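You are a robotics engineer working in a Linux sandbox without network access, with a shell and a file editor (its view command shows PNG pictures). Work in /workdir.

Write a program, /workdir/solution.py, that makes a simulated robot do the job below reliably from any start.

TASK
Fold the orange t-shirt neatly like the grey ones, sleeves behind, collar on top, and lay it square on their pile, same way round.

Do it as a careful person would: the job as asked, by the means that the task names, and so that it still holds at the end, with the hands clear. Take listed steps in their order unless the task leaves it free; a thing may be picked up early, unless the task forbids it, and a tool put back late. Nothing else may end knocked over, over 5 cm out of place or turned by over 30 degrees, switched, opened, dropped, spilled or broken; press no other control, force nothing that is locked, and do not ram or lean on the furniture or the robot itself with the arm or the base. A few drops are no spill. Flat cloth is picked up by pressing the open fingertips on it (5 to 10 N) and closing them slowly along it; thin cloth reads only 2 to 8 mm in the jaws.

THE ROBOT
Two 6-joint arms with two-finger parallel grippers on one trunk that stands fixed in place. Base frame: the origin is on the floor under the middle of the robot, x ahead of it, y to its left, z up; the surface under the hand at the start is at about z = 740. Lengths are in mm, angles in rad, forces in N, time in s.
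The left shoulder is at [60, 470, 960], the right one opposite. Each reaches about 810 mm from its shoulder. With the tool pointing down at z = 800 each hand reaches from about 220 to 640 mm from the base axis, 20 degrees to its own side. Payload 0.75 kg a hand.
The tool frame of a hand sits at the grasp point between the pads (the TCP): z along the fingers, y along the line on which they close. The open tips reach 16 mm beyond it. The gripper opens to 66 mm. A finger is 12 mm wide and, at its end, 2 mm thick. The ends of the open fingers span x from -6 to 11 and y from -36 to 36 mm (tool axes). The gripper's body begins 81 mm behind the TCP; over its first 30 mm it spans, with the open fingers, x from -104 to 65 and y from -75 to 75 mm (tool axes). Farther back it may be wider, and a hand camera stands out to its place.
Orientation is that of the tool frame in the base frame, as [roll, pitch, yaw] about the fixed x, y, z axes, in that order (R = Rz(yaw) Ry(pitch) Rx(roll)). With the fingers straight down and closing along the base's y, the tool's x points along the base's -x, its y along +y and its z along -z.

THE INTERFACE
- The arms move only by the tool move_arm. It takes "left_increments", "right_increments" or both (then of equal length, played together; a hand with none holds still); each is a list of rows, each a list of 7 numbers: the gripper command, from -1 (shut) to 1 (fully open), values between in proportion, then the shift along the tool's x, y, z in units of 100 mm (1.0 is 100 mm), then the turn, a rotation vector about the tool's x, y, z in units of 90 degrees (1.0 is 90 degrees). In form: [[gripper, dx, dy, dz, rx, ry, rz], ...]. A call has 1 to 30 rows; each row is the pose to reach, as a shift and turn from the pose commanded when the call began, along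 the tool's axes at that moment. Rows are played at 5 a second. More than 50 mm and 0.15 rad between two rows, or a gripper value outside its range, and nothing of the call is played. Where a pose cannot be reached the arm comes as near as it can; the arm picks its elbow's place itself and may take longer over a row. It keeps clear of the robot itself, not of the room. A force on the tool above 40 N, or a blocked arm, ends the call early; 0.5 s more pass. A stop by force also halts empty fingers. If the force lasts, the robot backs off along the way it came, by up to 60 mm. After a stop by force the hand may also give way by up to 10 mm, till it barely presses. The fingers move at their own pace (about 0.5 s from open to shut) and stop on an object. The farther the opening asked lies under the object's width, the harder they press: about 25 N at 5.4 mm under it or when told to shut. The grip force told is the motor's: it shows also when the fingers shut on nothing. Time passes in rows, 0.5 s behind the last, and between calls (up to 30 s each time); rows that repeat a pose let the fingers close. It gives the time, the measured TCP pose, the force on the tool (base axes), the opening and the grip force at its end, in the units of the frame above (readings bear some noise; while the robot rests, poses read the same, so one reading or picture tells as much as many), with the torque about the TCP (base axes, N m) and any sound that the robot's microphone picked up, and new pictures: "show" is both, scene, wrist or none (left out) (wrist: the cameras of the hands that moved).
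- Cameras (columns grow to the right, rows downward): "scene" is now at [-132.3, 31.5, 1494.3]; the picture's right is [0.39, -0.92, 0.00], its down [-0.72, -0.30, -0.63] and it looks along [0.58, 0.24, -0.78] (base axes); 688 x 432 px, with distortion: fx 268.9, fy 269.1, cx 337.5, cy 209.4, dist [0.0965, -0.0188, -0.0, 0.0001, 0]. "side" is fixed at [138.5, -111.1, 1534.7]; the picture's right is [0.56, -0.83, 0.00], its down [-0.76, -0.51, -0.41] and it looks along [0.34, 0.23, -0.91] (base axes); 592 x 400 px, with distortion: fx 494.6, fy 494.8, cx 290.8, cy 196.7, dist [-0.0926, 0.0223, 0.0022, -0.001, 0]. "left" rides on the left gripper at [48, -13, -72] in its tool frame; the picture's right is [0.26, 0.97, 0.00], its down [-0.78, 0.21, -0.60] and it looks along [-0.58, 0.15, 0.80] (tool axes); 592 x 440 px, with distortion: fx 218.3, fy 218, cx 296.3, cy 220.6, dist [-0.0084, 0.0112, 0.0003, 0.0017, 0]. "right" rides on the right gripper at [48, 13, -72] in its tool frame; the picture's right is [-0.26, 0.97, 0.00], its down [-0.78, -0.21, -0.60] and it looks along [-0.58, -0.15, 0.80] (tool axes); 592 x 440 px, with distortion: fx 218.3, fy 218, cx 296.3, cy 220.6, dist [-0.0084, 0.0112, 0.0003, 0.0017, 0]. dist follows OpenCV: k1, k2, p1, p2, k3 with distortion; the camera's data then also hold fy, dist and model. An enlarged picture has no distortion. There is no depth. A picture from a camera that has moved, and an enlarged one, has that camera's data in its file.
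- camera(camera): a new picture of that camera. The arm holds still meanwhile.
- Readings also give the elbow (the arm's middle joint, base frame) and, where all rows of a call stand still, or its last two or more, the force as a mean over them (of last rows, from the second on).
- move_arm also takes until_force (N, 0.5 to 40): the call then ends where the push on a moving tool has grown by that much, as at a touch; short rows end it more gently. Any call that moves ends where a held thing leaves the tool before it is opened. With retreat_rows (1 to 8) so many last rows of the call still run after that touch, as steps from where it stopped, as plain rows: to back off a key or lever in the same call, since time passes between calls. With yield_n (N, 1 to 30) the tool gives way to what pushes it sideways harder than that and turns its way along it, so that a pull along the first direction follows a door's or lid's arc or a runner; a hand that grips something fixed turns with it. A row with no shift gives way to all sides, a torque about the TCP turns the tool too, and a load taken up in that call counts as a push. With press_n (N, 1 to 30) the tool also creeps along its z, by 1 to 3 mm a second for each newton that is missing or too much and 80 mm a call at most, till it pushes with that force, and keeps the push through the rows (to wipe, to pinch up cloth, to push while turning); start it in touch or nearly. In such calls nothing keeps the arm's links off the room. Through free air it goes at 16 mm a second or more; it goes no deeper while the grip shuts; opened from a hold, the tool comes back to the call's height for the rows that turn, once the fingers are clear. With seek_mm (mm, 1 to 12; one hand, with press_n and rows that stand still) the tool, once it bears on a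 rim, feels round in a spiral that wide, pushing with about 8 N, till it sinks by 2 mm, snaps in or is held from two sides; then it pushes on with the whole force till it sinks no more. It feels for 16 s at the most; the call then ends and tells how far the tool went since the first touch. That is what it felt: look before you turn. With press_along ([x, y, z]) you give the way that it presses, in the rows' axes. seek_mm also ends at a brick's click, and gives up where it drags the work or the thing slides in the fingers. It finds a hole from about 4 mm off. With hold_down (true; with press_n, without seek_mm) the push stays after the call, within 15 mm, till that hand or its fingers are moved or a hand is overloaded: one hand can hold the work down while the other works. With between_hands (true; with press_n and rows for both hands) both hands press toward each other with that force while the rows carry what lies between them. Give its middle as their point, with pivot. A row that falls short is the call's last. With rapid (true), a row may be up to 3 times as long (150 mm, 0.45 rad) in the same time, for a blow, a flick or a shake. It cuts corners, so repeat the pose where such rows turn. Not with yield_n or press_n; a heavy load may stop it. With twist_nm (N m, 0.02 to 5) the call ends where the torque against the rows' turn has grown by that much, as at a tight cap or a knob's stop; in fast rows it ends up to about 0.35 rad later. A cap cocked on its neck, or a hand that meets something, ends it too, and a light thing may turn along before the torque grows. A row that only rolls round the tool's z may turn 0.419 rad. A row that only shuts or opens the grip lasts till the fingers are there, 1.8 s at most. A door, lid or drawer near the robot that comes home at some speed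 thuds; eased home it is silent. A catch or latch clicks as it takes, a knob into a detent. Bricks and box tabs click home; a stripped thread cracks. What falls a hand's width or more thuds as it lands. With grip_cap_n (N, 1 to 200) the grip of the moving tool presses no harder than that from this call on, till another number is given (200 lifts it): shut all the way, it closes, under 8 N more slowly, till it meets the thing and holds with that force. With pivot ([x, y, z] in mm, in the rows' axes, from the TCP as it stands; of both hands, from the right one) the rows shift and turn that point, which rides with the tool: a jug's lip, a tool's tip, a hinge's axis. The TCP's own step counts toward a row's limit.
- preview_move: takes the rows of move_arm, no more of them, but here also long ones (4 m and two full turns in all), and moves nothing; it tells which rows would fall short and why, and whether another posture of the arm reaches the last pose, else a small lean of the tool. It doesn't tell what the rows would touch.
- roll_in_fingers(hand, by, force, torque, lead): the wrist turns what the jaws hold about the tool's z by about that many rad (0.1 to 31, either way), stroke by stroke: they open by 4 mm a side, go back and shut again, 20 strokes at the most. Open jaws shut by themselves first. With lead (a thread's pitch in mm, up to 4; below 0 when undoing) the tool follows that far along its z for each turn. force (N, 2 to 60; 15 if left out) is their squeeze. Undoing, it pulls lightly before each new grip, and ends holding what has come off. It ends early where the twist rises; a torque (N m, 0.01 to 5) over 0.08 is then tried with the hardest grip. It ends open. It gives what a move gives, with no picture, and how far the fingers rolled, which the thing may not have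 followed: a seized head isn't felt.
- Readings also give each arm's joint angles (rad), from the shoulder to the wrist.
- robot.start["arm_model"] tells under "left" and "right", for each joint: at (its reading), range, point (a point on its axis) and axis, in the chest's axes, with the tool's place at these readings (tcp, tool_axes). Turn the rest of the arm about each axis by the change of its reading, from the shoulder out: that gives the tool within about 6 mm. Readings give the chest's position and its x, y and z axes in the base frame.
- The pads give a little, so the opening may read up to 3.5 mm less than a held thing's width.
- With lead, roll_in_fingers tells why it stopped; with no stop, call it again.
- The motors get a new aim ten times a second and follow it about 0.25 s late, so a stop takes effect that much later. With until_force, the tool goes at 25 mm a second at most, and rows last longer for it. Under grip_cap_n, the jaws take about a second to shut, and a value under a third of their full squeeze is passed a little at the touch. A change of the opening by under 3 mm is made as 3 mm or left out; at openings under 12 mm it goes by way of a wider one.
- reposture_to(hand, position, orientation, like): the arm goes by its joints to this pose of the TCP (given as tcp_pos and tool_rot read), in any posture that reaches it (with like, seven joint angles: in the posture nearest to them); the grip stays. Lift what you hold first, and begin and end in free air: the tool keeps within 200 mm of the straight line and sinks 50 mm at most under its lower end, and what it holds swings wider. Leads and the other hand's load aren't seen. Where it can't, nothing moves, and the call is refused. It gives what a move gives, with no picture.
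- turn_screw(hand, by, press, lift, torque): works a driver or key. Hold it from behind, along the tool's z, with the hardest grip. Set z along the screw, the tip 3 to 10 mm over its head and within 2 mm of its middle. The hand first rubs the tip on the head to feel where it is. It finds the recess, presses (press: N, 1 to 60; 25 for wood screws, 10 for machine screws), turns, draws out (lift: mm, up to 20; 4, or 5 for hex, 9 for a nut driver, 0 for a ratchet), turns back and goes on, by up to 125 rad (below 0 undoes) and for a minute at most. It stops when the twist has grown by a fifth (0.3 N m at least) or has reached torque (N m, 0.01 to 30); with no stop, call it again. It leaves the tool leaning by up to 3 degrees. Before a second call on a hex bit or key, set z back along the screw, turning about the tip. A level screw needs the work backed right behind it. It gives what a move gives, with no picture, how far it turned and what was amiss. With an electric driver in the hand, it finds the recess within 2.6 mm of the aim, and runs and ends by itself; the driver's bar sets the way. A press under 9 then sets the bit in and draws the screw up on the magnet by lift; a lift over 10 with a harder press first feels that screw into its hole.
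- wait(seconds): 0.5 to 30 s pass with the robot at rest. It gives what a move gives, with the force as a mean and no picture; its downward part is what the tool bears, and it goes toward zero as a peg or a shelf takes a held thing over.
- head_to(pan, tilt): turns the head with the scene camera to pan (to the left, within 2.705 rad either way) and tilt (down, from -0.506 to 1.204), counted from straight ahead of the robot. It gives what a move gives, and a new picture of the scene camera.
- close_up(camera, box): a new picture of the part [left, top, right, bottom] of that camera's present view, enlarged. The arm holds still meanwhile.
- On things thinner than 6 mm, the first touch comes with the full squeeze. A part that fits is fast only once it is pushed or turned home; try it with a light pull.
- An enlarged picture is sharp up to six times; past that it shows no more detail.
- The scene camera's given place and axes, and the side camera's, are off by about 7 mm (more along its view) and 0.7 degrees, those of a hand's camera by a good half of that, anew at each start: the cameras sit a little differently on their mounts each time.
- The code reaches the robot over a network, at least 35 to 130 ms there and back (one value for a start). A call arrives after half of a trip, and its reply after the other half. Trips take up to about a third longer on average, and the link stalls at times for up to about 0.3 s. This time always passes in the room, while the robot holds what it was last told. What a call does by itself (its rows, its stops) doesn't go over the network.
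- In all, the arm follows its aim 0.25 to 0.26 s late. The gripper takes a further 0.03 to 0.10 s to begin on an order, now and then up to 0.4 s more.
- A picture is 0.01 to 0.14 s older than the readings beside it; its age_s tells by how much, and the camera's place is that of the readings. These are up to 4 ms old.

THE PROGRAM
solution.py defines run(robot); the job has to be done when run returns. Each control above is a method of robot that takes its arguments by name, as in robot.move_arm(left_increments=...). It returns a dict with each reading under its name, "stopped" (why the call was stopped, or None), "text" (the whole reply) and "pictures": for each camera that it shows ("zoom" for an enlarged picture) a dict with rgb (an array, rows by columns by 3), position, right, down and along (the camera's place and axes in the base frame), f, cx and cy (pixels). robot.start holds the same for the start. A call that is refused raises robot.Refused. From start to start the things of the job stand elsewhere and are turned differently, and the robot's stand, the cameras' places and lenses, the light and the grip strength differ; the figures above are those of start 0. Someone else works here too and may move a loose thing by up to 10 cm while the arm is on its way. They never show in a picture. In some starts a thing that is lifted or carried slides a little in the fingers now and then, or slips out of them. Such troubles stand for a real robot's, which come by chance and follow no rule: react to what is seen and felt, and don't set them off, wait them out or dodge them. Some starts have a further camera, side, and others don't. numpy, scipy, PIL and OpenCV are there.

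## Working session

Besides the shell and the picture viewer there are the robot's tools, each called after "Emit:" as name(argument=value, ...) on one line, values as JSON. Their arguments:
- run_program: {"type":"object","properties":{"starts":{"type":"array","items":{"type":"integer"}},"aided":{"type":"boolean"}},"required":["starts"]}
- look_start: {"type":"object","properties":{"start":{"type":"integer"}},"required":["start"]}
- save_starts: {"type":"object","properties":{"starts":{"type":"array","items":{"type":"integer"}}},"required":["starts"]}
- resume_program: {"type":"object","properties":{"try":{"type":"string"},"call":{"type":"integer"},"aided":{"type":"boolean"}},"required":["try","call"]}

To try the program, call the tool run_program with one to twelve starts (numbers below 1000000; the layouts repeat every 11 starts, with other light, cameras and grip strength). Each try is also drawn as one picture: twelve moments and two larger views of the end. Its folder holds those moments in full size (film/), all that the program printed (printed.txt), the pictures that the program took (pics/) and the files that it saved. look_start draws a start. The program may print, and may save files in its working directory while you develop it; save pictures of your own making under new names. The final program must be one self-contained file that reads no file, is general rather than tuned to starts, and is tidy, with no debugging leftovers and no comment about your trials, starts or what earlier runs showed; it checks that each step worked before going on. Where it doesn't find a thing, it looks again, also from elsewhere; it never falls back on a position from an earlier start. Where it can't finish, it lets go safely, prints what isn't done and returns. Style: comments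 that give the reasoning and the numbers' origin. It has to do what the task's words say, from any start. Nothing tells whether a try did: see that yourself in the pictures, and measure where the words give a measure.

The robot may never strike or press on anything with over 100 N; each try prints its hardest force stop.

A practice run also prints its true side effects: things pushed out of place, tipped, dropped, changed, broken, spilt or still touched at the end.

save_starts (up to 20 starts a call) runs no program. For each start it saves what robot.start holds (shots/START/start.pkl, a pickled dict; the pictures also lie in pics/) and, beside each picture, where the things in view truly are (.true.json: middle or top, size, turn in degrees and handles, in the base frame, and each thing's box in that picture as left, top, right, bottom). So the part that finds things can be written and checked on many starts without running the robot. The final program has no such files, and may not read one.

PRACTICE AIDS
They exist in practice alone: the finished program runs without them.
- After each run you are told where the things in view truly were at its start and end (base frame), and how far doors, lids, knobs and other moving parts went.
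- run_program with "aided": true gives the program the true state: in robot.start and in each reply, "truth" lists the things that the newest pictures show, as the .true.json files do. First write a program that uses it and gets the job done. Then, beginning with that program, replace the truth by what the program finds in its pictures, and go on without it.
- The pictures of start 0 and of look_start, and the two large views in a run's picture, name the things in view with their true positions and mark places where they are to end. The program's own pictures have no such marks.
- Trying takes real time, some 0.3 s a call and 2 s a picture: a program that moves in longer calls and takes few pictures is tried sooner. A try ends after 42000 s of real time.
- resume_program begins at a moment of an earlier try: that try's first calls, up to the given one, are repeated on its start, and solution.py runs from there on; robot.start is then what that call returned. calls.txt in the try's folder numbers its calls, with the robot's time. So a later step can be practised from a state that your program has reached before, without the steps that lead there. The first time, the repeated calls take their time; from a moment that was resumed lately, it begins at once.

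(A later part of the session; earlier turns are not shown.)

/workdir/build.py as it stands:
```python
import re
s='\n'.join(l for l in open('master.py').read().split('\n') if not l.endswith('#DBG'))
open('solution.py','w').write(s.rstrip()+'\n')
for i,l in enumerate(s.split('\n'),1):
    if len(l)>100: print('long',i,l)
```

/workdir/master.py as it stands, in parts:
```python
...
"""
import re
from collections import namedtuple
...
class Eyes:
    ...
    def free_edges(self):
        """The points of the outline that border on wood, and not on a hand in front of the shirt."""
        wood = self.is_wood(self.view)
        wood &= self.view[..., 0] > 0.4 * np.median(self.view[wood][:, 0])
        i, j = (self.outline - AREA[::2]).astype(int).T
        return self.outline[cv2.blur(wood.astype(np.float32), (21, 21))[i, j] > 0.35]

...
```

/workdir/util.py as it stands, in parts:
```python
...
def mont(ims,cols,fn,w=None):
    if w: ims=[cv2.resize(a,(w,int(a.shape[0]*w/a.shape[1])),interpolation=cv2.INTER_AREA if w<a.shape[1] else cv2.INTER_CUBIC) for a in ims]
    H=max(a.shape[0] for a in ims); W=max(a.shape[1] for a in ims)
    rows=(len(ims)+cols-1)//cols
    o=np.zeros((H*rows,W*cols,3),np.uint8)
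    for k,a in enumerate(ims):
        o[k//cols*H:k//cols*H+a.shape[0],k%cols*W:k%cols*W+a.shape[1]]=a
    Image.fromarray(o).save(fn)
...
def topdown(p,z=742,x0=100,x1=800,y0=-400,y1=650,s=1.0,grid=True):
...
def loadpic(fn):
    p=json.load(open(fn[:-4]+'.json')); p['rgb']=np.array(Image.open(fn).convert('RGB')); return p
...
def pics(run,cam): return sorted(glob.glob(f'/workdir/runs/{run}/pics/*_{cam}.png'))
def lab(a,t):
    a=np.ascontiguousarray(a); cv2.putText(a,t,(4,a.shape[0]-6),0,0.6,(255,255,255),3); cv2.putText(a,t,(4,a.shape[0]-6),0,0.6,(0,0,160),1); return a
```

```bash
cd /workdir && sed -n 800,1148p solution.py
```

```text
        return near + out * ((beside @ out[:2]).max() + 2) if len(beside) else near

    def fold_side(self, side):
        """One hand takes the hem corner and one the cuff; both carry them over the fold line."""
        arms, shirt = self.arms, self.shirt
        cuff, hem = ('left', 'right')[::side]
        corners = {hem: HEM_CORNER, cuff: CUFF_CORNER}
        # The jaws close along each corner's diagonal, which the arms can reach by leaning.
        yaw = {hem: side * 50, cuff: -side * 19}
        depth = {hem: 37, cuff: 36}  # of a corner; a smaller tuft pulls out or stays crumpled
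        grips = {}
        for hand in SIDE:
            heading = shirt.heading + yaw[hand]
            out = unit(heading + side * 90)
            edge = self.corner(shirt(corners[hand][0], side * corners[hand][1]), out)
            turn = in_reach(hand, [edge, edge - 45 * out], pointing(heading), heading, spare=10)
            grips[hand] = Grip(edge, out, turn, depth[hand])
        held = self.hands.pinch(grips)

        # First drag the shirt toward the held side. That pulls it taut, and brings the ends of
        # both arcs to the middle of the table, where both hands reach.
        drift = np.mean([offset for _, offset in held.values()], 0)
        goal = Frame(np.array([281, side * 48, 0]) - drift, side * 6)
        # The fold line is half the pile's width from the middle, less the roll of the fold at the
        # hem and plus what the sleeve pulls in. Each corner is let go just over the layers under
        # it, and its finger is drawn out inward. The hem hand leans inward to lay its corner flat.
        fold = {hem: PILE_WIDTH / 2 - 2, cuff: PILE_WIDTH / 2 + 4}
        height = {hem: 24, cuff: 17 if side == self.first else 23}
        sweep, lean = {hem: 14, cuff: 24}, {hem: 45, cuff: 0}
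        drag, arc = {}, {}
        for hand, (point, offset) in held.items():
            u, v = shirt.local(point)
            radius = side * v - fold[hand]
            toward = side * 80 if hand == hem else None
            start = goal(u, v, 18) + offset
            end = goal(u, v - side * (2 * radius + sweep[hand]), height[hand]) + offset
            heading = goal.heading + yaw[hand]
            first = in_reach(hand, start, pointing(heading), toward)
            last = in_reach(hand, end, pointing(heading, lean[hand], side * 80), toward)
            drag[hand], arc[hand] = [Way(start, first)], []
            # An arc of 0.8 of the full height keeps the flap slack, so the body is not lifted.
            for k in range(1, 13):
                angle = np.pi * k / 12
                z = 18 + (height[hand] - 18) * k / 12 + 0.8 * radius * np.sin(angle)
                point = goal(u, v - side * radius * (1 - np.cos(angle)), z) + offset
                arc[hand].append(Way(point, blend(first, last, k / 10)))
        self.shirt = goal
        self.hands.carry(drag, step=18)
        self.hands.carry(arc, step=35, or_back=True)
        inward = -side * goal.v
        # The cuff's last leg points toward the hem, the way that the sleeve runs.
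        arms.release({hem: [inward * sweep[hem] / 2] * 2,
                      cuff: [inward * sweep[cuff], (inward - goal.u) * 22]})

    # Step 3: the turn

    def is_turned(self):
        self.strip = fit_box(self.look(6), self.shirt.heading)
        frame = self.strip.frame
        collar = frame(self.strip.length / 2, 0)
        # Within these bounds both hands reach the shoulders, and the deck is clear of them.
        return abs(abs(frame.heading) - 180) < 33 and 255 < collar[0] < 350 and abs(collar[1]) < 100

    def turn_strip(self):
        """Press on both ends of the strip and walk them round each other."""
        arms, strip = self.arms, self.strip.frame
        way = -self.first  # the hand that folded the last sleeve draws the collar end toward itself
        # 5 degrees short of a half turn, and off the middle: the hem hand's reach ends there.
        goal = Frame((497, -way * 44), way * 175)
        angle = goal.heading - strip.heading
        legs = int(np.ceil(abs(angle) / 30))
        # One hand presses on both sleeves. The other presses on the flap that leads in the turn,
        # so that the table cannot strip it open.
        places = {hand: (130, 0) if side == way else (-110, -way * 50)
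                  for hand, side in SIDE.items()}

        def lying(share):
            # The sideways move is timed so that the swinging ends keep off the pile.
            late = np.clip(2.5 * share - (1.5 if way < 0 else 0.2), 0, 1) if legs > 2 else share
            origin = strip.origin + (goal.origin - strip.origin) * [share, late, 0]
            return Frame(origin, strip.heading + angle * share)

        def pose(hand, share):
            frame, (u, v) = lying(share), places[hand]
            point = frame(u + np.sign(u) * 3 * min(1, 6 * share), v)  # 3 outward keep it taut
            # The tips turn with the cloth, else they would wind it up.
            yaw = bearing(hand, strip.origin) + angle * (share - 0.5)
            turn = pointing(yaw, 15, bearing(hand, frame.origin))
            return point, in_reach(hand, point - up(8), turn, spare=8)

        force = 9
        self.hands.press_on({hand: Spot(*pose(hand, 0), 0) for hand in SIDE}, force, thick=12)
        for leg in range(legs):
            ways = {}
            for hand in SIDE:
                point, turn = pose(hand, leg / legs)
                trimmed = arms.at(hand) - point - up(lowest(turn, 0))
                poses = [pose(hand, (leg + k / 4) / legs) for k in range(1, 5)]
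                ways[hand] = [Way(point + trimmed + up(lowest(turn, 0)), turn)
                              for point, turn in poses] + [Way(rows=2)]
            self.shirt = lying((leg + 1) / legs)
            arms.move(ways, step=22)
            if leg < legs - 1:
                arms.trim(SIDE, force, rounds=2)  # the arms sag differently in each posture
        arms.rise(SIDE)

    # Step 4: in half

    def is_halved(self):
        self.packet = fit_box(self.look(12), 0)
        if self.packet.length > (SHIRT_LENGTH + PILE_LENGTH) / 2:
            return False
        # Twice the task's tolerance, since the outline of a thick packet is a rough measure.
        wrong = max(abs(self.packet.length - PILE_LENGTH), abs(self.packet.width - PILE_WIDTH))
        if wrong > 2 * SIZE_TOLERANCE:
            raise GiveUp('the folded shirt is not of the size of the grey ones')
        return True

    def fold_over(self):
        """Lift the strip by its shoulders, and lay them down on its hem."""
        arms, eyes, hands = self.arms, self.eyes, self.hands
        outline = eyes.find(eyes.pic, 6)
        box = fit_box(outline, 0)
        if box.length < SHIRT_LENGTH - 60 or box.width > PILE_WIDTH + 2 * SIZE_TOLERANCE:
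            raise GiveUp('the shirt no longer lies as a strip')
        # The strip's axis runs through the middles of the two ends that are to meet.
        at, inset = box.frame.local(outline), np.arange(40, 110, 8)
        shoulders = np.median(spans(at, 1, inset - box.length / 2), axis=0)
        skirt = np.median(spans(at, 1, box.length / 2 - inset), axis=0)
        between = box.length - 2 * inset.mean()
        heading = box.frame.heading + np.degrees((skirt.mean() - shoulders.mean()) / between)
        middle = box.frame(-between / 2, shoulders.mean())
        strip = Frame(middle - inset.mean() * unit(heading), heading)  # from the collar to the hem

        # 19 inside the edges and 42 deep, a pinch takes in the folded sleeve too. Both hands lean
        # by 28 with their bodies outward, and keep 136 apart at least, so that their cameras clear.
        half = np.clip(np.ptp(shoulders) / 2 - 19, 68, 84)

        def hand_turn(hand, tilt):
            yaw = strip.heading - SIDE[hand] * 90
            return tilted(pointing(yaw, 28, yaw), tilt, strip.heading + 180)

        grips = {}
        for hand, side in SIDE.items():
            edge = strip(12, side * half)  # the shoulder lies 12 behind the collar's points
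            turn = in_reach(hand, edge, hand_turn(hand, -5), heading - side * 90, spare=10)
            grips[hand] = Grip(edge, -strip.u, turn, 42)
        held = {hand: (*strip.local(point), offset)
                for hand, (point, offset) in hands.pinch(grips, thick=8).items()}
        grasp = np.mean([u for u, _, _ in held.values()])

        def both(*stations):
            """Stations are (along, height, tilt, over); over goes from -1 to 1 as the end flips.

            The hands move apart by 7 each, or the collar would sag and pucker between them.
            """
            return {hand: [Way(strip(along - (u - grasp) * over,
                                     v + SIDE[hand] * 7 * (2 + over) / 3, height) + offset,
                               hand_turn(hand, tilt))
                           for along, height, tilt, over in stations] + [Way()]
                    for hand, (u, v, offset) in held.items()}

        # Lifting draws the strip nearer, so that the fold ends where both hands reach. They go as
        # far back as the deck allows. At a height of 165 the cuffs still rest on the strip; if they
        # hung free, they would topple outward.
        back = (240 + 0.6 * half * abs(strip.u[1]) - strip.origin[0]) / strip.u[0]
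        hands.carry(both((grasp - 12, 55, -5, -1), ((grasp + back) / 2 - 10, 110, 0, -1),
                         (back, 165, 0, -1)), step=22, or_back=True)

        # Aim anew at the hem as it lies now, by those of its edges that the hands do not hide.
        def skirt_in_view(pic):
            if eyes.find(pic, 6) is None:
                return None
            u, v = strip.local(eyes.free_edges()).T
            end = u[(abs(v) < 55) & (u > back + 220)]
            if len(end) < 12:
                return None
            hem = np.median(end)
            sides = v[(abs(v) > 55) & (u < hem - inset.min()) & (u > hem - inset.max() - 40)]
            off = sides - np.sign(sides) * np.ptp(skirt) / 2
            return hem, np.clip(np.median(off), -25, 25) if len(off) >= 12 else 0

        hem, aside = eyes.search('the hem', skirt_in_view)
        heading = strip.heading + np.degrees(np.arctan2(aside, hem - inset.mean() - back))
        strip = Frame(strip(back, 0) - back * unit(heading), heading)

        # Come down, then roll the fold ahead at a height of 80: low enough to keep the sleeves in,
        # high enough not to rub the lower half. The collar ends a little beyond the hem, because
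        # the upper half slips back when the packet is drawn onto the pile.
        stop = hem - grasp + 35
        hands.carry(both((back + 5, 110, 0, 0), (back + 51, 80, 0, 0), (stop - 45, 80, 7, 1),
                         (stop, 30, 14, 1)), step=24)
        # Sinking as they go, the fingers uncurl the shoulders; any lower and they would drag them.
        sweep = [18 * strip.u - up(2), 18 * strip.u - up(6)]
        arms.release({hand: sweep for hand in SIDE}, opening=26)

    # Step 5: behind the pile

    def is_behind_pile(self):
        eyes = self.eyes

        def pile_beside_shirt(pic):
            return None if eyes.find(pic, 12) is None else fit_pile(eyes.corrected(pic))

        self.arms.park()
        self.pile = eyes.search('the pile, or the shirt beside it,', pile_beside_shirt)
        self.hands.pile, self.packet = self.pile, fit_box(eyes.outline, 0)
        u, v = self.pile.local(self.packet.frame.origin)
        # A finger has to fit between them. The long pull brings the packet into line by itself.
        return (PILE_LENGTH + 35 < u < PILE_LENGTH + 120 and abs(v) < 40
                and abs(self.packet.frame.heading - self.pile.heading) < 25)

    def shift(self):
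        """Press the open fingertips on the packet's middle and slide it, turning it on the way."""
        arms, packet, pile = self.arms, self.packet.frame, self.pile
        behind, beside = PILE_LENGTH + 61, PILE_WIDTH + 26
        u, v = pile.local(packet.origin)
        path = [pile(behind, 0)]
        if v < -beside and u < behind - 30:  # the straight way would brush the pile's corner
            path.insert(0, pile(behind - 15, -beside))
        yaw = bearing('left', (packet.origin + path[0]) / 2)
        turn = in_reach('left', [packet.origin] + path, pointing(yaw), yaw, spare=12)
        force = 5
        self.hands.press_on({'left': Spot(packet.origin, turn, WIDE_OPEN)}, force, thick=16)
        touched = packet.local(arms.measured('left')[0])
        for k, point in enumerate(path, 1):
            angle = (pile.heading - packet.heading) * k / len(path)
            travel = flat(Frame(point, packet.heading + angle)(*touched) - arms.measured('left')[0])
            arms.move({'left': [Way(arms.at('left') + travel, spin(angle) * turn), Way(rows=2)]},
                      step=14)
            if k < len(path):
                arms.trim(['left'], force, rounds=2)
        arms.rise(['left'])

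    # Step 6: onto the pile

    def is_on_pile(self):
        if self.pile is None:
            return False
        self.packet = fit_box(self.look(PILE_HEIGHT + 12), 0)
        return np.abs(self.pile.local(self.packet.frame.origin)).max() < SIZE_TOLERANCE + 10

    def put_on_pile(self):
        # After a slip the packet may lie partly on the pile. Sliding it back under pressure would
        # drag the grey shirts along, so it is taken again where it is.
        if self.pile:
            u, v = self.pile.local(self.packet.frame.origin)
            if u < PILE_LENGTH - 15 and abs(v) < PILE_WIDTH / 2:
                return self.draw_onto(PILE_HEIGHT)
        self.until('bring the shirt behind the pile', self.is_behind_pile, self.shift)
        return self.draw_onto(0)

    def draw_onto(self, level):
        """Pinch the middle of the fold, which lies at this level, and draw it over the pile."""
        arms, frame, pile = self.arms, self.packet.frame, self.pile
        fold = frame(-self.packet.length / 2, 0, level)
        # The hand's camera faces away from the table's edge.
        turn = pointing(frame.heading - 90, 10, frame.heading)
        # Each millimetre beside the middle turns the trailing shirt by half a degree. The hand's
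        # camera sees only one end of the fold, so the head camera tells where the fingers stand.
        above, opening = fold + 9 * frame.u + up(52), 54
        arms.move({'left': [Way(above + up(70), turn, opening), Way(above, rows=3), Way()]})
        near_tip = arms.measured('left')[0] - opening / 2 * (frame.u + up(np.sin(np.radians(10))))
        astray = self.eyes.astray(near_tip, self.packet) * frame.v
        grip = Grip(fold - astray, -frame.u, turn, 30)  # a small tuft makes small creases
        point, offset = self.hands.pinch({'left': grip}, force=7, thick=18, only=frame.u,
                                         ease=4)['left']
        u, v = frame.local(point + astray)

        def way(along, height, tilt):
            # The stretched arm trails about 5 to the right of its aim. The pile is nearer to head
            # and shoulder, so their errors of angle count only 0.6 as much there.
            return Way(pile(along, v + 5, PILE_HEIGHT + height) + offset - 0.6 * astray,
                       pointing(pile.heading - 90, tilt, pile.heading))

        # The corners hang some 40 under the pinch and the arm sags, so at 58 they just clear the
        # pile's rim. The way ends 16 beyond the pinched point's place, since the tuft unrolls by
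        # that much under the pull.
        rim, end = PILE_LENGTH / 2 - 10, u - 16
        path = [Way(point + offset - 15 * pile.u + up(55))]
        if level:
            rim = pile.local(point)[0] - 15
        else:
            path += [way(rim + 45, 58, 15), way(rim, 58, 15)]
        self.hands.carry({'left': path}, step=15)
        # Over the pile the hand rises to 96 and bears most of the shirt while its tail climbs the
        # rim. Dragged flat over the rim, the shirt would take the grey ones along.
        hump = ((0.2, 66), (0.4, 86), (0.6, 96), (0.78, 78), (0.92, 46), (1, 18))
        path = [way(rim + (end - rim) * share, height, 15 - 20 * share) for share, height in hump]
        self.hands.carry({'left': path}, step=15)
        arms.release({'left': [-22 * pile.u]}, opening=32)

    # Step 7: smooth

    def smooth(self):
        """Set the fingertips lightly on the shirt and spread them: in the middle, then each side.

        The creases fan out from the pinch. The two fingers push opposite ways, so they pull the
        creases open without shifting the shirt or the pile.
        """
        arms, pile = self.arms, self.pile
        middle = Frame(self.packet.frame(0, -3), pile.heading)  # seen aslant, it seems farther left
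        turn = pointing(pile.heading)
        # (along, across, spread, travel, height): six layers are about 20 thick, so at 9 the touch
        # is light. At the sides the inner finger stays, and the outer one goes only as far as a
        # crease has slack, else it would roll the shirt's edge outward.
        strokes = ((-60, 0, 40, 0, 6), (-20, 0, 40, 0, 6),
                   (-10, -37, 20, -10, 9), (-10, 37, 20, 10, 9))
        for u, v, spread, travel, height in strokes:
            start = middle(u, v, PILE_HEIGHT + height)
            arms.move({'left': [Way(start + up(70), turn, WIDE_OPEN - spread),
                                Way(start + up(15), rows=2), Way(start, rows=2), Way(rows=2)]})
            if arms.push('left') > 7:
                arms.trim(['left'], 4, rounds=2)
            end = arms.at('left') + travel * middle.v
            arms.move({'left': [Way(end, None, WIDE_OPEN, 5), Way(), Way(end + up(70), rows=3)]})

    def inspect(self):
        """Measure the shirt against the pile under it, and say how it lies."""
        outline = self.look(PILE_HEIGHT + 12)
        frame, length, width = fit_box(outline, 0)
        # The left side is seen against the room, which has orange things of its own, and the slant
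        # view adds about 10 to the width there.
        u, v = frame.local(outline).T
        sticks_out = max(np.abs(u).max() - length / 2, -v.min() - width / 2)
        corners = self.pile.local([frame(end * length / 2, side)
                                   for end in (-1, 1) for side in (-width / 2, width / 2 - 10)])
        off = np.abs(np.abs(corners) - [PILE_LENGTH / 2, PILE_WIDTH / 2]).max()
        size = np.array([length, width - 10])
        measure = (f'{size[0]:.0f} x {size[1]:.0f} mm, turned by '
                   f'{frame.heading - self.pile.heading:.0f} degrees, within {off:.0f} mm of the '
                   f'edges of the pile, {sticks_out:.0f} mm sticking out')
        if (max(off, *abs(size - [PILE_LENGTH, PILE_WIDTH])) > SIZE_TOLERANCE
                or sticks_out > OVERHANG_TOLERANCE):
            raise GiveUp(f'the folded shirt is on the pile, but not neatly: {measure}')
        print(f'Done. The folded shirt lies on the pile: {measure}.')


def run(robot):
    job = Job(robot)
    try:
        job.do()
    except (GiveUp, Interrupted, robot.Refused) as reason:
        print(f'Not done: {reason}.')
        try:
            job.arms.let_go()
            job.arms.park()
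        except (Interrupted, robot.Refused) as trouble:
            print(f'The hands could not be taken clear: {trouble}.')
```

```bash
cd /workdir && sed -i 's/"""The points of the outline that border on wood, and not on a hand in front of the shirt."""/"""The points of the outline that border on wood, not on a hand in front of the shirt."""/' master.py && python3 build.py && python3 -m py_compile solution.py && grep -n "DBG\|truth\|open(\|imwrite\|log(" solution.py; diff <(grep -v '#DBG$' master.py) solution.py; cp solution.py solution_047.py; cp master.py master_047.py; sed 's/^import re$/import re/' solution.py > soltest.py; timeout 500 python3 fake7.py soltest 194,198 2>&1 | tail -8
```

```text
Done. The folded shirt lies on the pile: 226 x 184 mm, turned by 2 degrees, within 8 mm of the edges of the pile, 0 mm sticking out.
194 183 []
Done. The folded shirt lies on the pile: 226 x 184 mm, turned by 2 degrees, within 8 mm of the edges of the pile, 0 mm sticking out.
198 182 []
```

Emit:
run_program(starts=[249,250,251,252,253,254,255,256,257,258,259,260])

```text
start 249: the program ran to its end; ended at 228 s after 141 calls; force stops 0; side effects: none; picture: runs/047_start249/film.png
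truly, at the start (base frame, mm): orange t-shirt middle [418.0, -24.0, 742.0], its own corners (two of the hem, then the upper outer ends) [[184.0, -187.0, 742.0], [189.0, 146.0, 742.0], [537.0, 226.0, 743.0], [529.0, -278.0, 743.0]], the middle of its top edge [621.0, -27.0, 742.0], 100% lying open; folded grey t-shirt middle [342.0, 379.0, 771.0], turned -87.0 degrees; folded grey t-shirt middle [353.0, 384.0, 750.0], turned -90.0 degrees
truly, at the end (base frame, mm): orange t-shirt middle [338.0, 385.0, 793.0], its own corners (two of the hem, then the upper outer ends) [[417.0, 424.0, 789.0], [409.0, 356.0, 790.0], [374.0, 415.0, 793.0], [357.0, 371.0, 786.0]], the middle of its top edge [447.0, 394.0, 783.0], 28% lying open; folded grey t-shirt middle [342.0, 379.0, 771.0], turned -87.0 degrees; folded grey t-shirt middle [353.0, 384.0, 750.0], turned -90.0 degrees
Done. The folded shirt lies on the pile: 223 x 192 mm, turned by 1 degrees, within 13 mm of the edges of the pile, 7 mm sticking out.

start 250: the program ran to its end; ended at 206 s after 115 calls; force stops 0; side effects: none; picture: runs/047_start250/film.png
truly, at the start (base frame, mm): orange t-shirt middle [455.0, -37.0, 742.0], its own corners (two of the hem, then the upper outer ends) [[222.0, -202.0, 742.0], [225.0, 131.0, 742.0], [572.0, 214.0, 743.0], [568.0, -290.0, 743.0]], the middle of its top edge [658.0, -38.0, 742.0], 100% lying open; folded grey t-shirt middle [345.0, 372.0, 771.0], turned -86.0 degrees; folded grey t-shirt middle [357.0, 378.0, 750.0], turned -89.0 degrees
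truly, at the end (base frame, mm): orange t-shirt middle [337.0, 369.0, 792.0], its own corners (two of the hem, then the upper outer ends) [[423.0, 405.0, 793.0], [438.0, 328.0, 791.0], [359.0, 419.0, 796.0], [375.0, 335.0, 786.0]], the middle of its top edge [443.0, 373.0, 790.0], 28% lying open; folded grey t-shirt middle [345.0, 372.0, 771.0], turned -86.0 degrees; folded grey t-shirt middle [357.0, 378.0, 750.0], turned -89.0 degrees
Done. The folded shirt lies on the pile: 218 x 201 mm, turned by -3 degrees, within 18 mm of the edges of the pile, 9 mm sticking out.

start 251: the program ran to its end; ended at 187 s after 111 calls; force stops 0; side effects: none; picture: runs/047_start251/film.png
truly, at the start (base frame, mm): orange t-shirt middle [486.0, 80.0, 742.0], its own corners (two of the hem, then the upper outer ends) [[262.0, -96.0, 742.0], [248.0, 236.0, 742.0], [590.0, 337.0, 743.0], [612.0, -167.0, 743.0]], the middle of its top edge [689.0, 89.0, 742.0], 100% lying open; folded grey t-shirt middle [361.0, 460.0, 771.0], turned -86.0 degrees; folded grey t-shirt middle [374.0, 466.0, 750.0], turned -89.0 degrees
truly, at the end (base frame, mm): orange t-shirt middle [355.0, 450.0, 793.0], its own corners (two of the hem, then the upper outer ends) [[441.0, 467.0, 795.0], [440.0, 431.0, 791.0], [389.0, 482.0, 790.0], [397.0, 396.0, 799.0]], the middle of its top edge [458.0, 451.0, 787.0], 27% lying open; folded grey t-shirt middle [361.0, 460.0, 771.0], turned -86.0 degrees; folded grey t-shirt middle [374.0, 466.0, 750.0], turned -89.0 degrees
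Not done: the folded shirt is on the pile, but not neatly: 213 x 182 mm, turned by -5 degrees, within 27 mm of the edges of the pile, 7 mm sticking out.

start 252: the program ran to its end; ended at 201 s after 115 calls; force stops 0; side effects: none; picture: runs/047_start252/film.png
truly, at the start (base frame, mm): orange t-shirt middle [440.0, -12.0, 742.0], its own corners (two of the hem, then the upper outer ends) [[205.0, -174.0, 742.0], [212.0, 159.0, 742.0], [560.0, 238.0, 743.0], [550.0, -267.0, 743.0]], the middle of its top edge [643.0, -16.0, 742.0], 100% lying open; folded grey t-shirt middle [335.0, 375.0, 771.0], turned -89.0 degrees; folded grey t-shirt middle [345.0, 379.0, 750.0], turned -91.0 degrees
truly, at the end (base frame, mm): orange t-shirt middle [327.0, 379.0, 794.0], its own corners (two of the hem, then the upper outer ends) [[418.0, 405.0, 791.0], [404.0, 307.0, 793.0], [361.0, 424.0, 795.0], [336.0, 394.0, 787.0]], the middle of its top edge [435.0, 372.0, 784.0], 26% lying open; folded grey t-shirt middle [335.0, 375.0, 771.0], turned -89.0 degrees; folded grey t-shirt middle [345.0, 379.0, 750.0], turned -91.0 degrees
Done. The folded shirt lies on the pile: 222 x 189 mm, turned by -4 degrees, within 17 mm of the edges of the pile, 3 mm sticking out.

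start 253: the program ran to its end; ended at 202 s after 116 calls; force stops 0; side effects: none; picture: runs/047_start253/film.png
truly, at the start (base frame, mm): orange t-shirt middle [443.0, 36.0, 742.0], its own corners (two of the hem, then the upper outer ends) [[205.0, -121.0, 742.0], [218.0, 211.0, 742.0], [568.0, 283.0, 743.0], [548.0, -221.0, 743.0]], the middle of its top edge [646.0, 28.0, 742.0], 100% lying open; folded grey t-shirt middle [369.0, 414.0, 771.0], turned -87.0 degrees; folded grey t-shirt middle [380.0, 419.0, 750.0], turned -90.0 degrees
truly, at the end (base frame, mm): orange t-shirt middle [360.0, 403.0, 794.0], its own corners (two of the hem, then the upper outer ends) [[444.0, 431.0, 791.0], [433.0, 381.0, 790.0], [375.0, 385.0, 790.0], [406.0, 373.0, 803.0]], the middle of its top edge [464.0, 413.0, 783.0], 28% lying open; folded grey t-shirt middle [369.0, 414.0, 771.0], turned -87.0 degrees; folded grey t-shirt middle [380.0, 419.0, 750.0], turned -90.0 degrees
Done. The folded shirt lies on the pile: 216 x 185 mm, turned by 1 degrees, within 15 mm of the edges of the pile, 8 mm sticking out.

start 254: the program ran to its end; ended at 205 s after 108 calls; force stops 0; side effects: none; picture: runs/047_start254/film.png
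truly, at the start (base frame, mm): orange t-shirt middle [436.0, 63.0, 742.0], its own corners (two of the hem, then the upper outer ends) [[223.0, -126.0, 742.0], [189.0, 205.0, 742.0], [525.0, 325.0, 743.0], [576.0, -177.0, 743.0]], the middle of its top edge [638.0, 83.0, 742.0], 100% lying open; folded grey t-shirt middle [364.0, 461.0, 771.0], turned -87.0 degrees; folded grey t-shirt middle [375.0, 467.0, 750.0], turned -90.0 degrees
truly, at the end (base frame, mm): orange t-shirt middle [352.0, 471.0, 793.0], its own corners (two of the hem, then the upper outer ends) [[431.0, 498.0, 791.0], [446.0, 430.0, 791.0], [379.0, 503.0, 787.0], [369.0, 447.0, 791.0]], the middle of its top edge [459.0, 477.0, 789.0], 29% lying open; folded grey t-shirt middle [364.0, 461.0, 771.0], turned -87.0 degrees; folded grey t-shirt middle [375.0, 467.0, 750.0], turned -90.0 degrees
Done. The folded shirt lies on the pile: 222 x 199 mm, turned by 1 degrees, within 12 mm of the edges of the pile, 4 mm sticking out.

start 255: the program ran to its end; ended at 201 s after 115 calls; force stops 0; side effects: none; picture: runs/047_start255/film.png
truly, at the start (base frame, mm): orange t-shirt middle [445.0, -40.0, 742.0], its own corners (two of the hem, then the upper outer ends) [[223.0, -219.0, 742.0], [205.0, 114.0, 742.0], [546.0, 219.0, 743.0], [574.0, -285.0, 743.0]], the middle of its top edge [648.0, -28.0, 742.0], 100% lying open; folded grey t-shirt middle [362.0, 358.0, 771.0], turned -88.0 degrees; folded grey t-shirt middle [373.0, 363.0, 750.0], turned -90.0 degrees
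truly, at the end (base frame, mm): orange t-shirt middle [352.0, 362.0, 793.0], its own corners (two of the hem, then the upper outer ends) [[433.0, 405.0, 790.0], [437.0, 337.0, 792.0], [380.0, 413.0, 796.0], [386.0, 333.0, 796.0]], the middle of its top edge [462.0, 362.0, 784.0], 28% lying open; folded grey t-shirt middle [362.0, 358.0, 771.0], turned -88.0 degrees; folded grey t-shirt middle [373.0, 363.0, 750.0], turned -90.0 degrees
Done. The folded shirt lies on the pile: 228 x 181 mm, turned by 2 degrees, within 12 mm of the edges of the pile, 5 mm sticking out.

start 256: the program ran to its end; ended at 203 s after 112 calls; force stops 0; side effects: none; picture: runs/047_start256/film.png
truly, at the start (base frame, mm): orange t-shirt middle [428.0, 32.0, 742.0], its own corners (two of the hem, then the upper outer ends) [[190.0, -124.0, 742.0], [204.0, 208.0, 742.0], [554.0, 279.0, 743.0], [532.0, -225.0, 743.0]], the middle of its top edge [631.0, 23.0, 742.0], 100% lying open; folded grey t-shirt middle [332.0, 424.0, 771.0], turned -89.0 degrees; folded grey t-shirt middle [342.0, 427.0, 750.0], turned -92.0 degrees
truly, at the end (base frame, mm): orange t-shirt middle [322.0, 421.0, 793.0], its own corners (two of the hem, then the upper outer ends) [[406.0, 451.0, 790.0], [411.0, 400.0, 791.0], [363.0, 465.0, 790.0], [349.0, 374.0, 796.0]], the middle of its top edge [424.0, 414.0, 788.0], 26% lying open; folded grey t-shirt middle [332.0, 424.0, 771.0], turned -89.0 degrees; folded grey t-shirt middle [342.0, 427.0, 750.0], turned -92.0 degrees
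Done. The folded shirt lies on the pile: 211 x 180 mm, turned by -1 degrees, within 11 mm of the edges of the pile, 4 mm sticking out.

start 257: the program ran to its end; ended at 202 s after 111 calls; force stops 0; side effects: none; picture: runs/047_start257/film.png
truly, at the start (base frame, mm): orange t-shirt middle [418.0, 38.0, 742.0], its own corners (two of the hem, then the upper outer ends) [[190.0, -133.0, 742.0], [183.0, 200.0, 742.0], [528.0, 293.0, 743.0], [538.0, -212.0, 743.0]], the middle of its top edge [621.0, 42.0, 742.0], 100% lying open; folded grey t-shirt middle [373.0, 430.0, 771.0], turned -87.0 degrees; folded grey t-shirt middle [384.0, 435.0, 750.0], turned -90.0 degrees
truly, at the end (base frame, mm): orange t-shirt middle [355.0, 422.0, 792.0], its own corners (two of the hem, then the upper outer ends) [[448.0, 468.0, 790.0], [448.0, 413.0, 794.0], [396.0, 459.0, 789.0], [378.0, 383.0, 794.0]], the middle of its top edge [458.0, 430.0, 790.0], 27% lying open; folded grey t-shirt middle [373.0, 430.0, 771.0], turned -87.0 degrees; folded grey t-shirt middle [384.0, 435.0, 750.0], turned -90.0 degrees
Done. The folded shirt lies on the pile: 219 x 184 mm, turned by 2 degrees, within 15 mm of the edges of the pile, 3 mm sticking out.

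start 258: the program ran to its end; ended at 213 s after 118 calls; force stops 0; side effects: none; picture: runs/047_start258/film.png
truly, at the start (base frame, mm): orange t-shirt middle [428.0, 31.0, 742.0], its own corners (two of the hem, then the upper outer ends) [[187.0, -121.0, 742.0], [208.0, 211.0, 742.0], [558.0, 275.0, 743.0], [527.0, -228.0, 743.0]], the middle of its top edge [631.0, 18.0, 742.0], 100% lying open; folded grey t-shirt middle [336.0, 409.0, 771.0], turned -91.0 degrees; folded grey t-shirt middle [346.0, 410.0, 750.0], turned -94.0 degrees
truly, at the end (base frame, mm): orange t-shirt middle [329.0, 407.0, 793.0], its own corners (two of the hem, then the upper outer ends) [[412.0, 458.0, 791.0], [409.0, 369.0, 790.0], [367.0, 446.0, 787.0], [354.0, 351.0, 795.0]], the middle of its top edge [438.0, 415.0, 783.0], 28% lying open; folded grey t-shirt middle [336.0, 409.0, 771.0], turned -91.0 degrees; folded grey t-shirt middle [346.0, 410.0, 750.0], turned -94.0 degrees
Done. The folded shirt lies on the pile: 222 x 192 mm, turned by -1 degrees, within 11 mm of the edges of the pile, 9 mm sticking out.

start 259: the program ran to its end; ended at 213 s after 113 calls; force stops 0; side effects: none; picture: runs/047_start259/film.png
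truly, at the start (base frame, mm): orange t-shirt middle [444.0, 75.0, 742.0], its own corners (two of the hem, then the upper outer ends) [[204.0, -80.0, 742.0], [221.0, 253.0, 742.0], [572.0, 321.0, 743.0], [546.0, -183.0, 743.0]], the middle of its top edge [647.0, 64.0, 742.0], 100% lying open; folded grey t-shirt middle [385.0, 475.0, 771.0], turned -89.0 degrees; folded grey t-shirt middle [395.0, 479.0, 750.0], turned -91.0 degrees
truly, at the end (base frame, mm): orange t-shirt middle [364.0, 486.0, 792.0], its own corners (two of the hem, then the upper outer ends) [[451.0, 528.0, 790.0], [457.0, 467.0, 791.0], [395.0, 539.0, 790.0], [394.0, 438.0, 796.0]], the middle of its top edge [469.0, 505.0, 788.0], 27% lying open; folded grey t-shirt middle [385.0, 475.0, 771.0], turned -89.0 degrees; folded grey t-shirt middle [395.0, 479.0, 750.0], turned -91.0 degrees
Done. The folded shirt lies on the pile: 226 x 179 mm, turned by 5 degrees, within 24 mm of the edges of the pile, 4 mm sticking out.

start 260: the program ran to its end; ended at 266 s after 157 calls; force stops 0; side effects: none; picture: runs/047_start260/film.png
truly, at the start (base frame, mm): orange t-shirt middle [418.0, -24.0, 742.0], its own corners (two of the hem, then the upper outer ends) [[184.0, -187.0, 742.0], [189.0, 146.0, 742.0], [537.0, 227.0, 743.0], [529.0, -278.0, 743.0]], the middle of its top edge [621.0, -27.0, 742.0], 100% lying open; folded grey t-shirt middle [342.0, 379.0, 771.0], turned -87.0 degrees; folded grey t-shirt middle [352.0, 384.0, 750.0], turned -90.0 degrees
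truly, at the end (base frame, mm): orange t-shirt middle [336.0, 389.0, 792.0], its own corners (two of the hem, then the upper outer ends) [[438.0, 438.0, 791.0], [427.0, 324.0, 788.0], [355.0, 451.0, 795.0], [358.0, 351.0, 787.0]], the middle of its top edge [447.0, 402.0, 785.0], 29% lying open; folded grey t-shirt middle [341.0, 379.0, 771.0], turned -87.0 degrees; folded grey t-shirt middle [352.0, 384.0, 750.0], turned -90.0 degrees
While trying to fold a side in: stopped in row 12 (left hand): the held thing left the tool; the commanded pose is now the measured one.
Done. The folded shirt lies on the pile: 217 x 202 mm, turned by -3 degrees, within 21 mm of the edges of the pile, 7 mm sticking out.
```

```bash
cd /workdir && cmp solution.py solution_047.py && cat util.py | head -80; ls runs | tail -12; ls runs/047_start249 runs/047_start249/film; ls runs/047_start249/pics | tail -4
```

```text
import pickle, json, numpy as np, cv2
from PIL import Image
def load(i): return pickle.load(open(f'/workdir/shots/{i}/start.pkl','rb'))
def truth(i): return json.load(open(f'/workdir/shots/{i}/pics/000_scene.true.json'))['things']
def mont(ims,cols,fn,w=None):
    if w: ims=[cv2.resize(a,(w,int(a.shape[0]*w/a.shape[1])),interpolation=cv2.INTER_AREA if w<a.shape[1] else cv2.INTER_CUBIC) for a in ims]
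    H=max(a.shape[0] for a in ims); W=max(a.shape[1] for a in ims)
    rows=(len(ims)+cols-1)//cols
    o=np.zeros((H*rows,W*cols,3),np.uint8)
    for k,a in enumerate(ims):
        o[k//cols*H:k//cols*H+a.shape[0],k%cols*W:k%cols*W+a.shape[1]]=a
    Image.fromarray(o).save(fn)
def project(p,P):
    P=np.asarray(P,float); d=P-np.asarray(p['position'])
    z=d@np.asarray(p['along']); x=d@np.asarray(p['right'])/z; y=d@np.asarray(p['down'])/z
    if p.get('dist') is not None:
        k1,k2,p1,p2,k3=p['dist']; r2=x*x+y*y; k=1+k1*r2+k2*r2*r2+k3*r2**3
        x,y=x*k+2*p1*x*y+p2*(r2+2*x*x), y*k+p1*(r2+2*y*y)+2*p2*x*y
    return np.stack([p['f']*x+p['cx'],p.get('fy',p['f'])*y+p['cy']],-1),z
def topdown(p,z=742,x0=100,x1=800,y0=-400,y1=650,s=1.0,grid=True):
    xs=np.arange(x1,x0,-1/s); ys=np.arange(y1,y0,-1/s)
    X,Y=np.meshgrid(xs,ys,indexing='ij')
    uv,d=project(p,np.stack([X,Y,np.full_like(X,z)],-1))
    uv[d<=0]=-10
    o=cv2.remap(p['rgb'],uv[...,0].astype(np.float32),uv[...,1].astype(np.float32),cv2.INTER_CUBIC)
    if grid:
        for x in range(int(np.ceil(x0/100))*100,int(x1),100):
            r=int((x1-x)*s); o[min(r,o.shape[0]-1),::4]=(0,255,255); cv2.putText(o,str(x),(2,r-2),0,0.4,(0,0,255),1)
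        for y in range(int(np.ceil(y0/100))*100,int(y1),100):
            c=int((y1-y)*s); o[::4,min(c,o.shape[1]-1)]=(0,255,255); cv2.putText(o,str(y),(c+2,12),0,0.4,(0,0,255),1)
    return o
def loadpic(fn):
    p=json.load(open(fn[:-4]+'.json')); p['rgb']=np.array(Image.open(fn).convert('RGB')); return p
import glob
def pics(run,cam): return sorted(glob.glob(f'/workdir/runs/{run}/pics/*_{cam}.png'))
def lab(a,t):
    a=np.ascontiguousarray(a); cv2.putText(a,t,(4,a.shape[0]-6),0,0.6,(255,255,255),3); cv2.putText(a,t,(4,a.shape[0]-6),0,0.6,(0,0,160),1); return a
047_start249
047_start250
047_start251
047_start252
047_start253
047_start254
047_start255
047_start256
047_start257
047_start258
047_start259
047_start260
runs/047_start249:
calls.txt
film
film.png
pics
printed.txt
solution.py

runs/047_start249/film:
00_0s.png
01_16s.png
02_30s.png
03_49s.png
04_66s.png
05_86s.png
06_100s.png
07_121s.png
08_143s.png
09_170s.png
10_195s.png
11_228s.png
158_zoom.json
158_zoom.png
169_zoom.json
169_zoom.png
```

```bash
cd /workdir && cat > fin2.py <<'E'
import sys,re
from util import *
run=sys.argv[1]
# top grey: layout -> (x, y, turn)
P={249:(342,379,-87),250:(345,372,-86),251:(361,460,-86),252:(335,375,-89),253:(369,414,-87),254:(364,461,-87),255:(362,358,-88),256:(332,424,-89),257:(373,430,-87),258:(336,409,-91),259:(385,475,-89)}
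P={k%11:v for k,v in P.items()}
ims=[]
for d in sorted(glob.glob(f'runs/{run}_start*')):
    s=int(d.split('start')[1]); x,y,t=P[s%11]
    p=loadpic(pics(d[5:],'zoom')[-1])
    a=topdown(p,z=797,x0=x-165,x1=x+165,y0=y-150,y1=y+150,s=1.5,grid=False)
    ims.append(lab(a,str(s)))
mont(ims[:6],3,'fin_a.png'); mont(ims[6:],3,'fin_b.png')
E
python3 fin2.py 047
```

```text
(no output)
```

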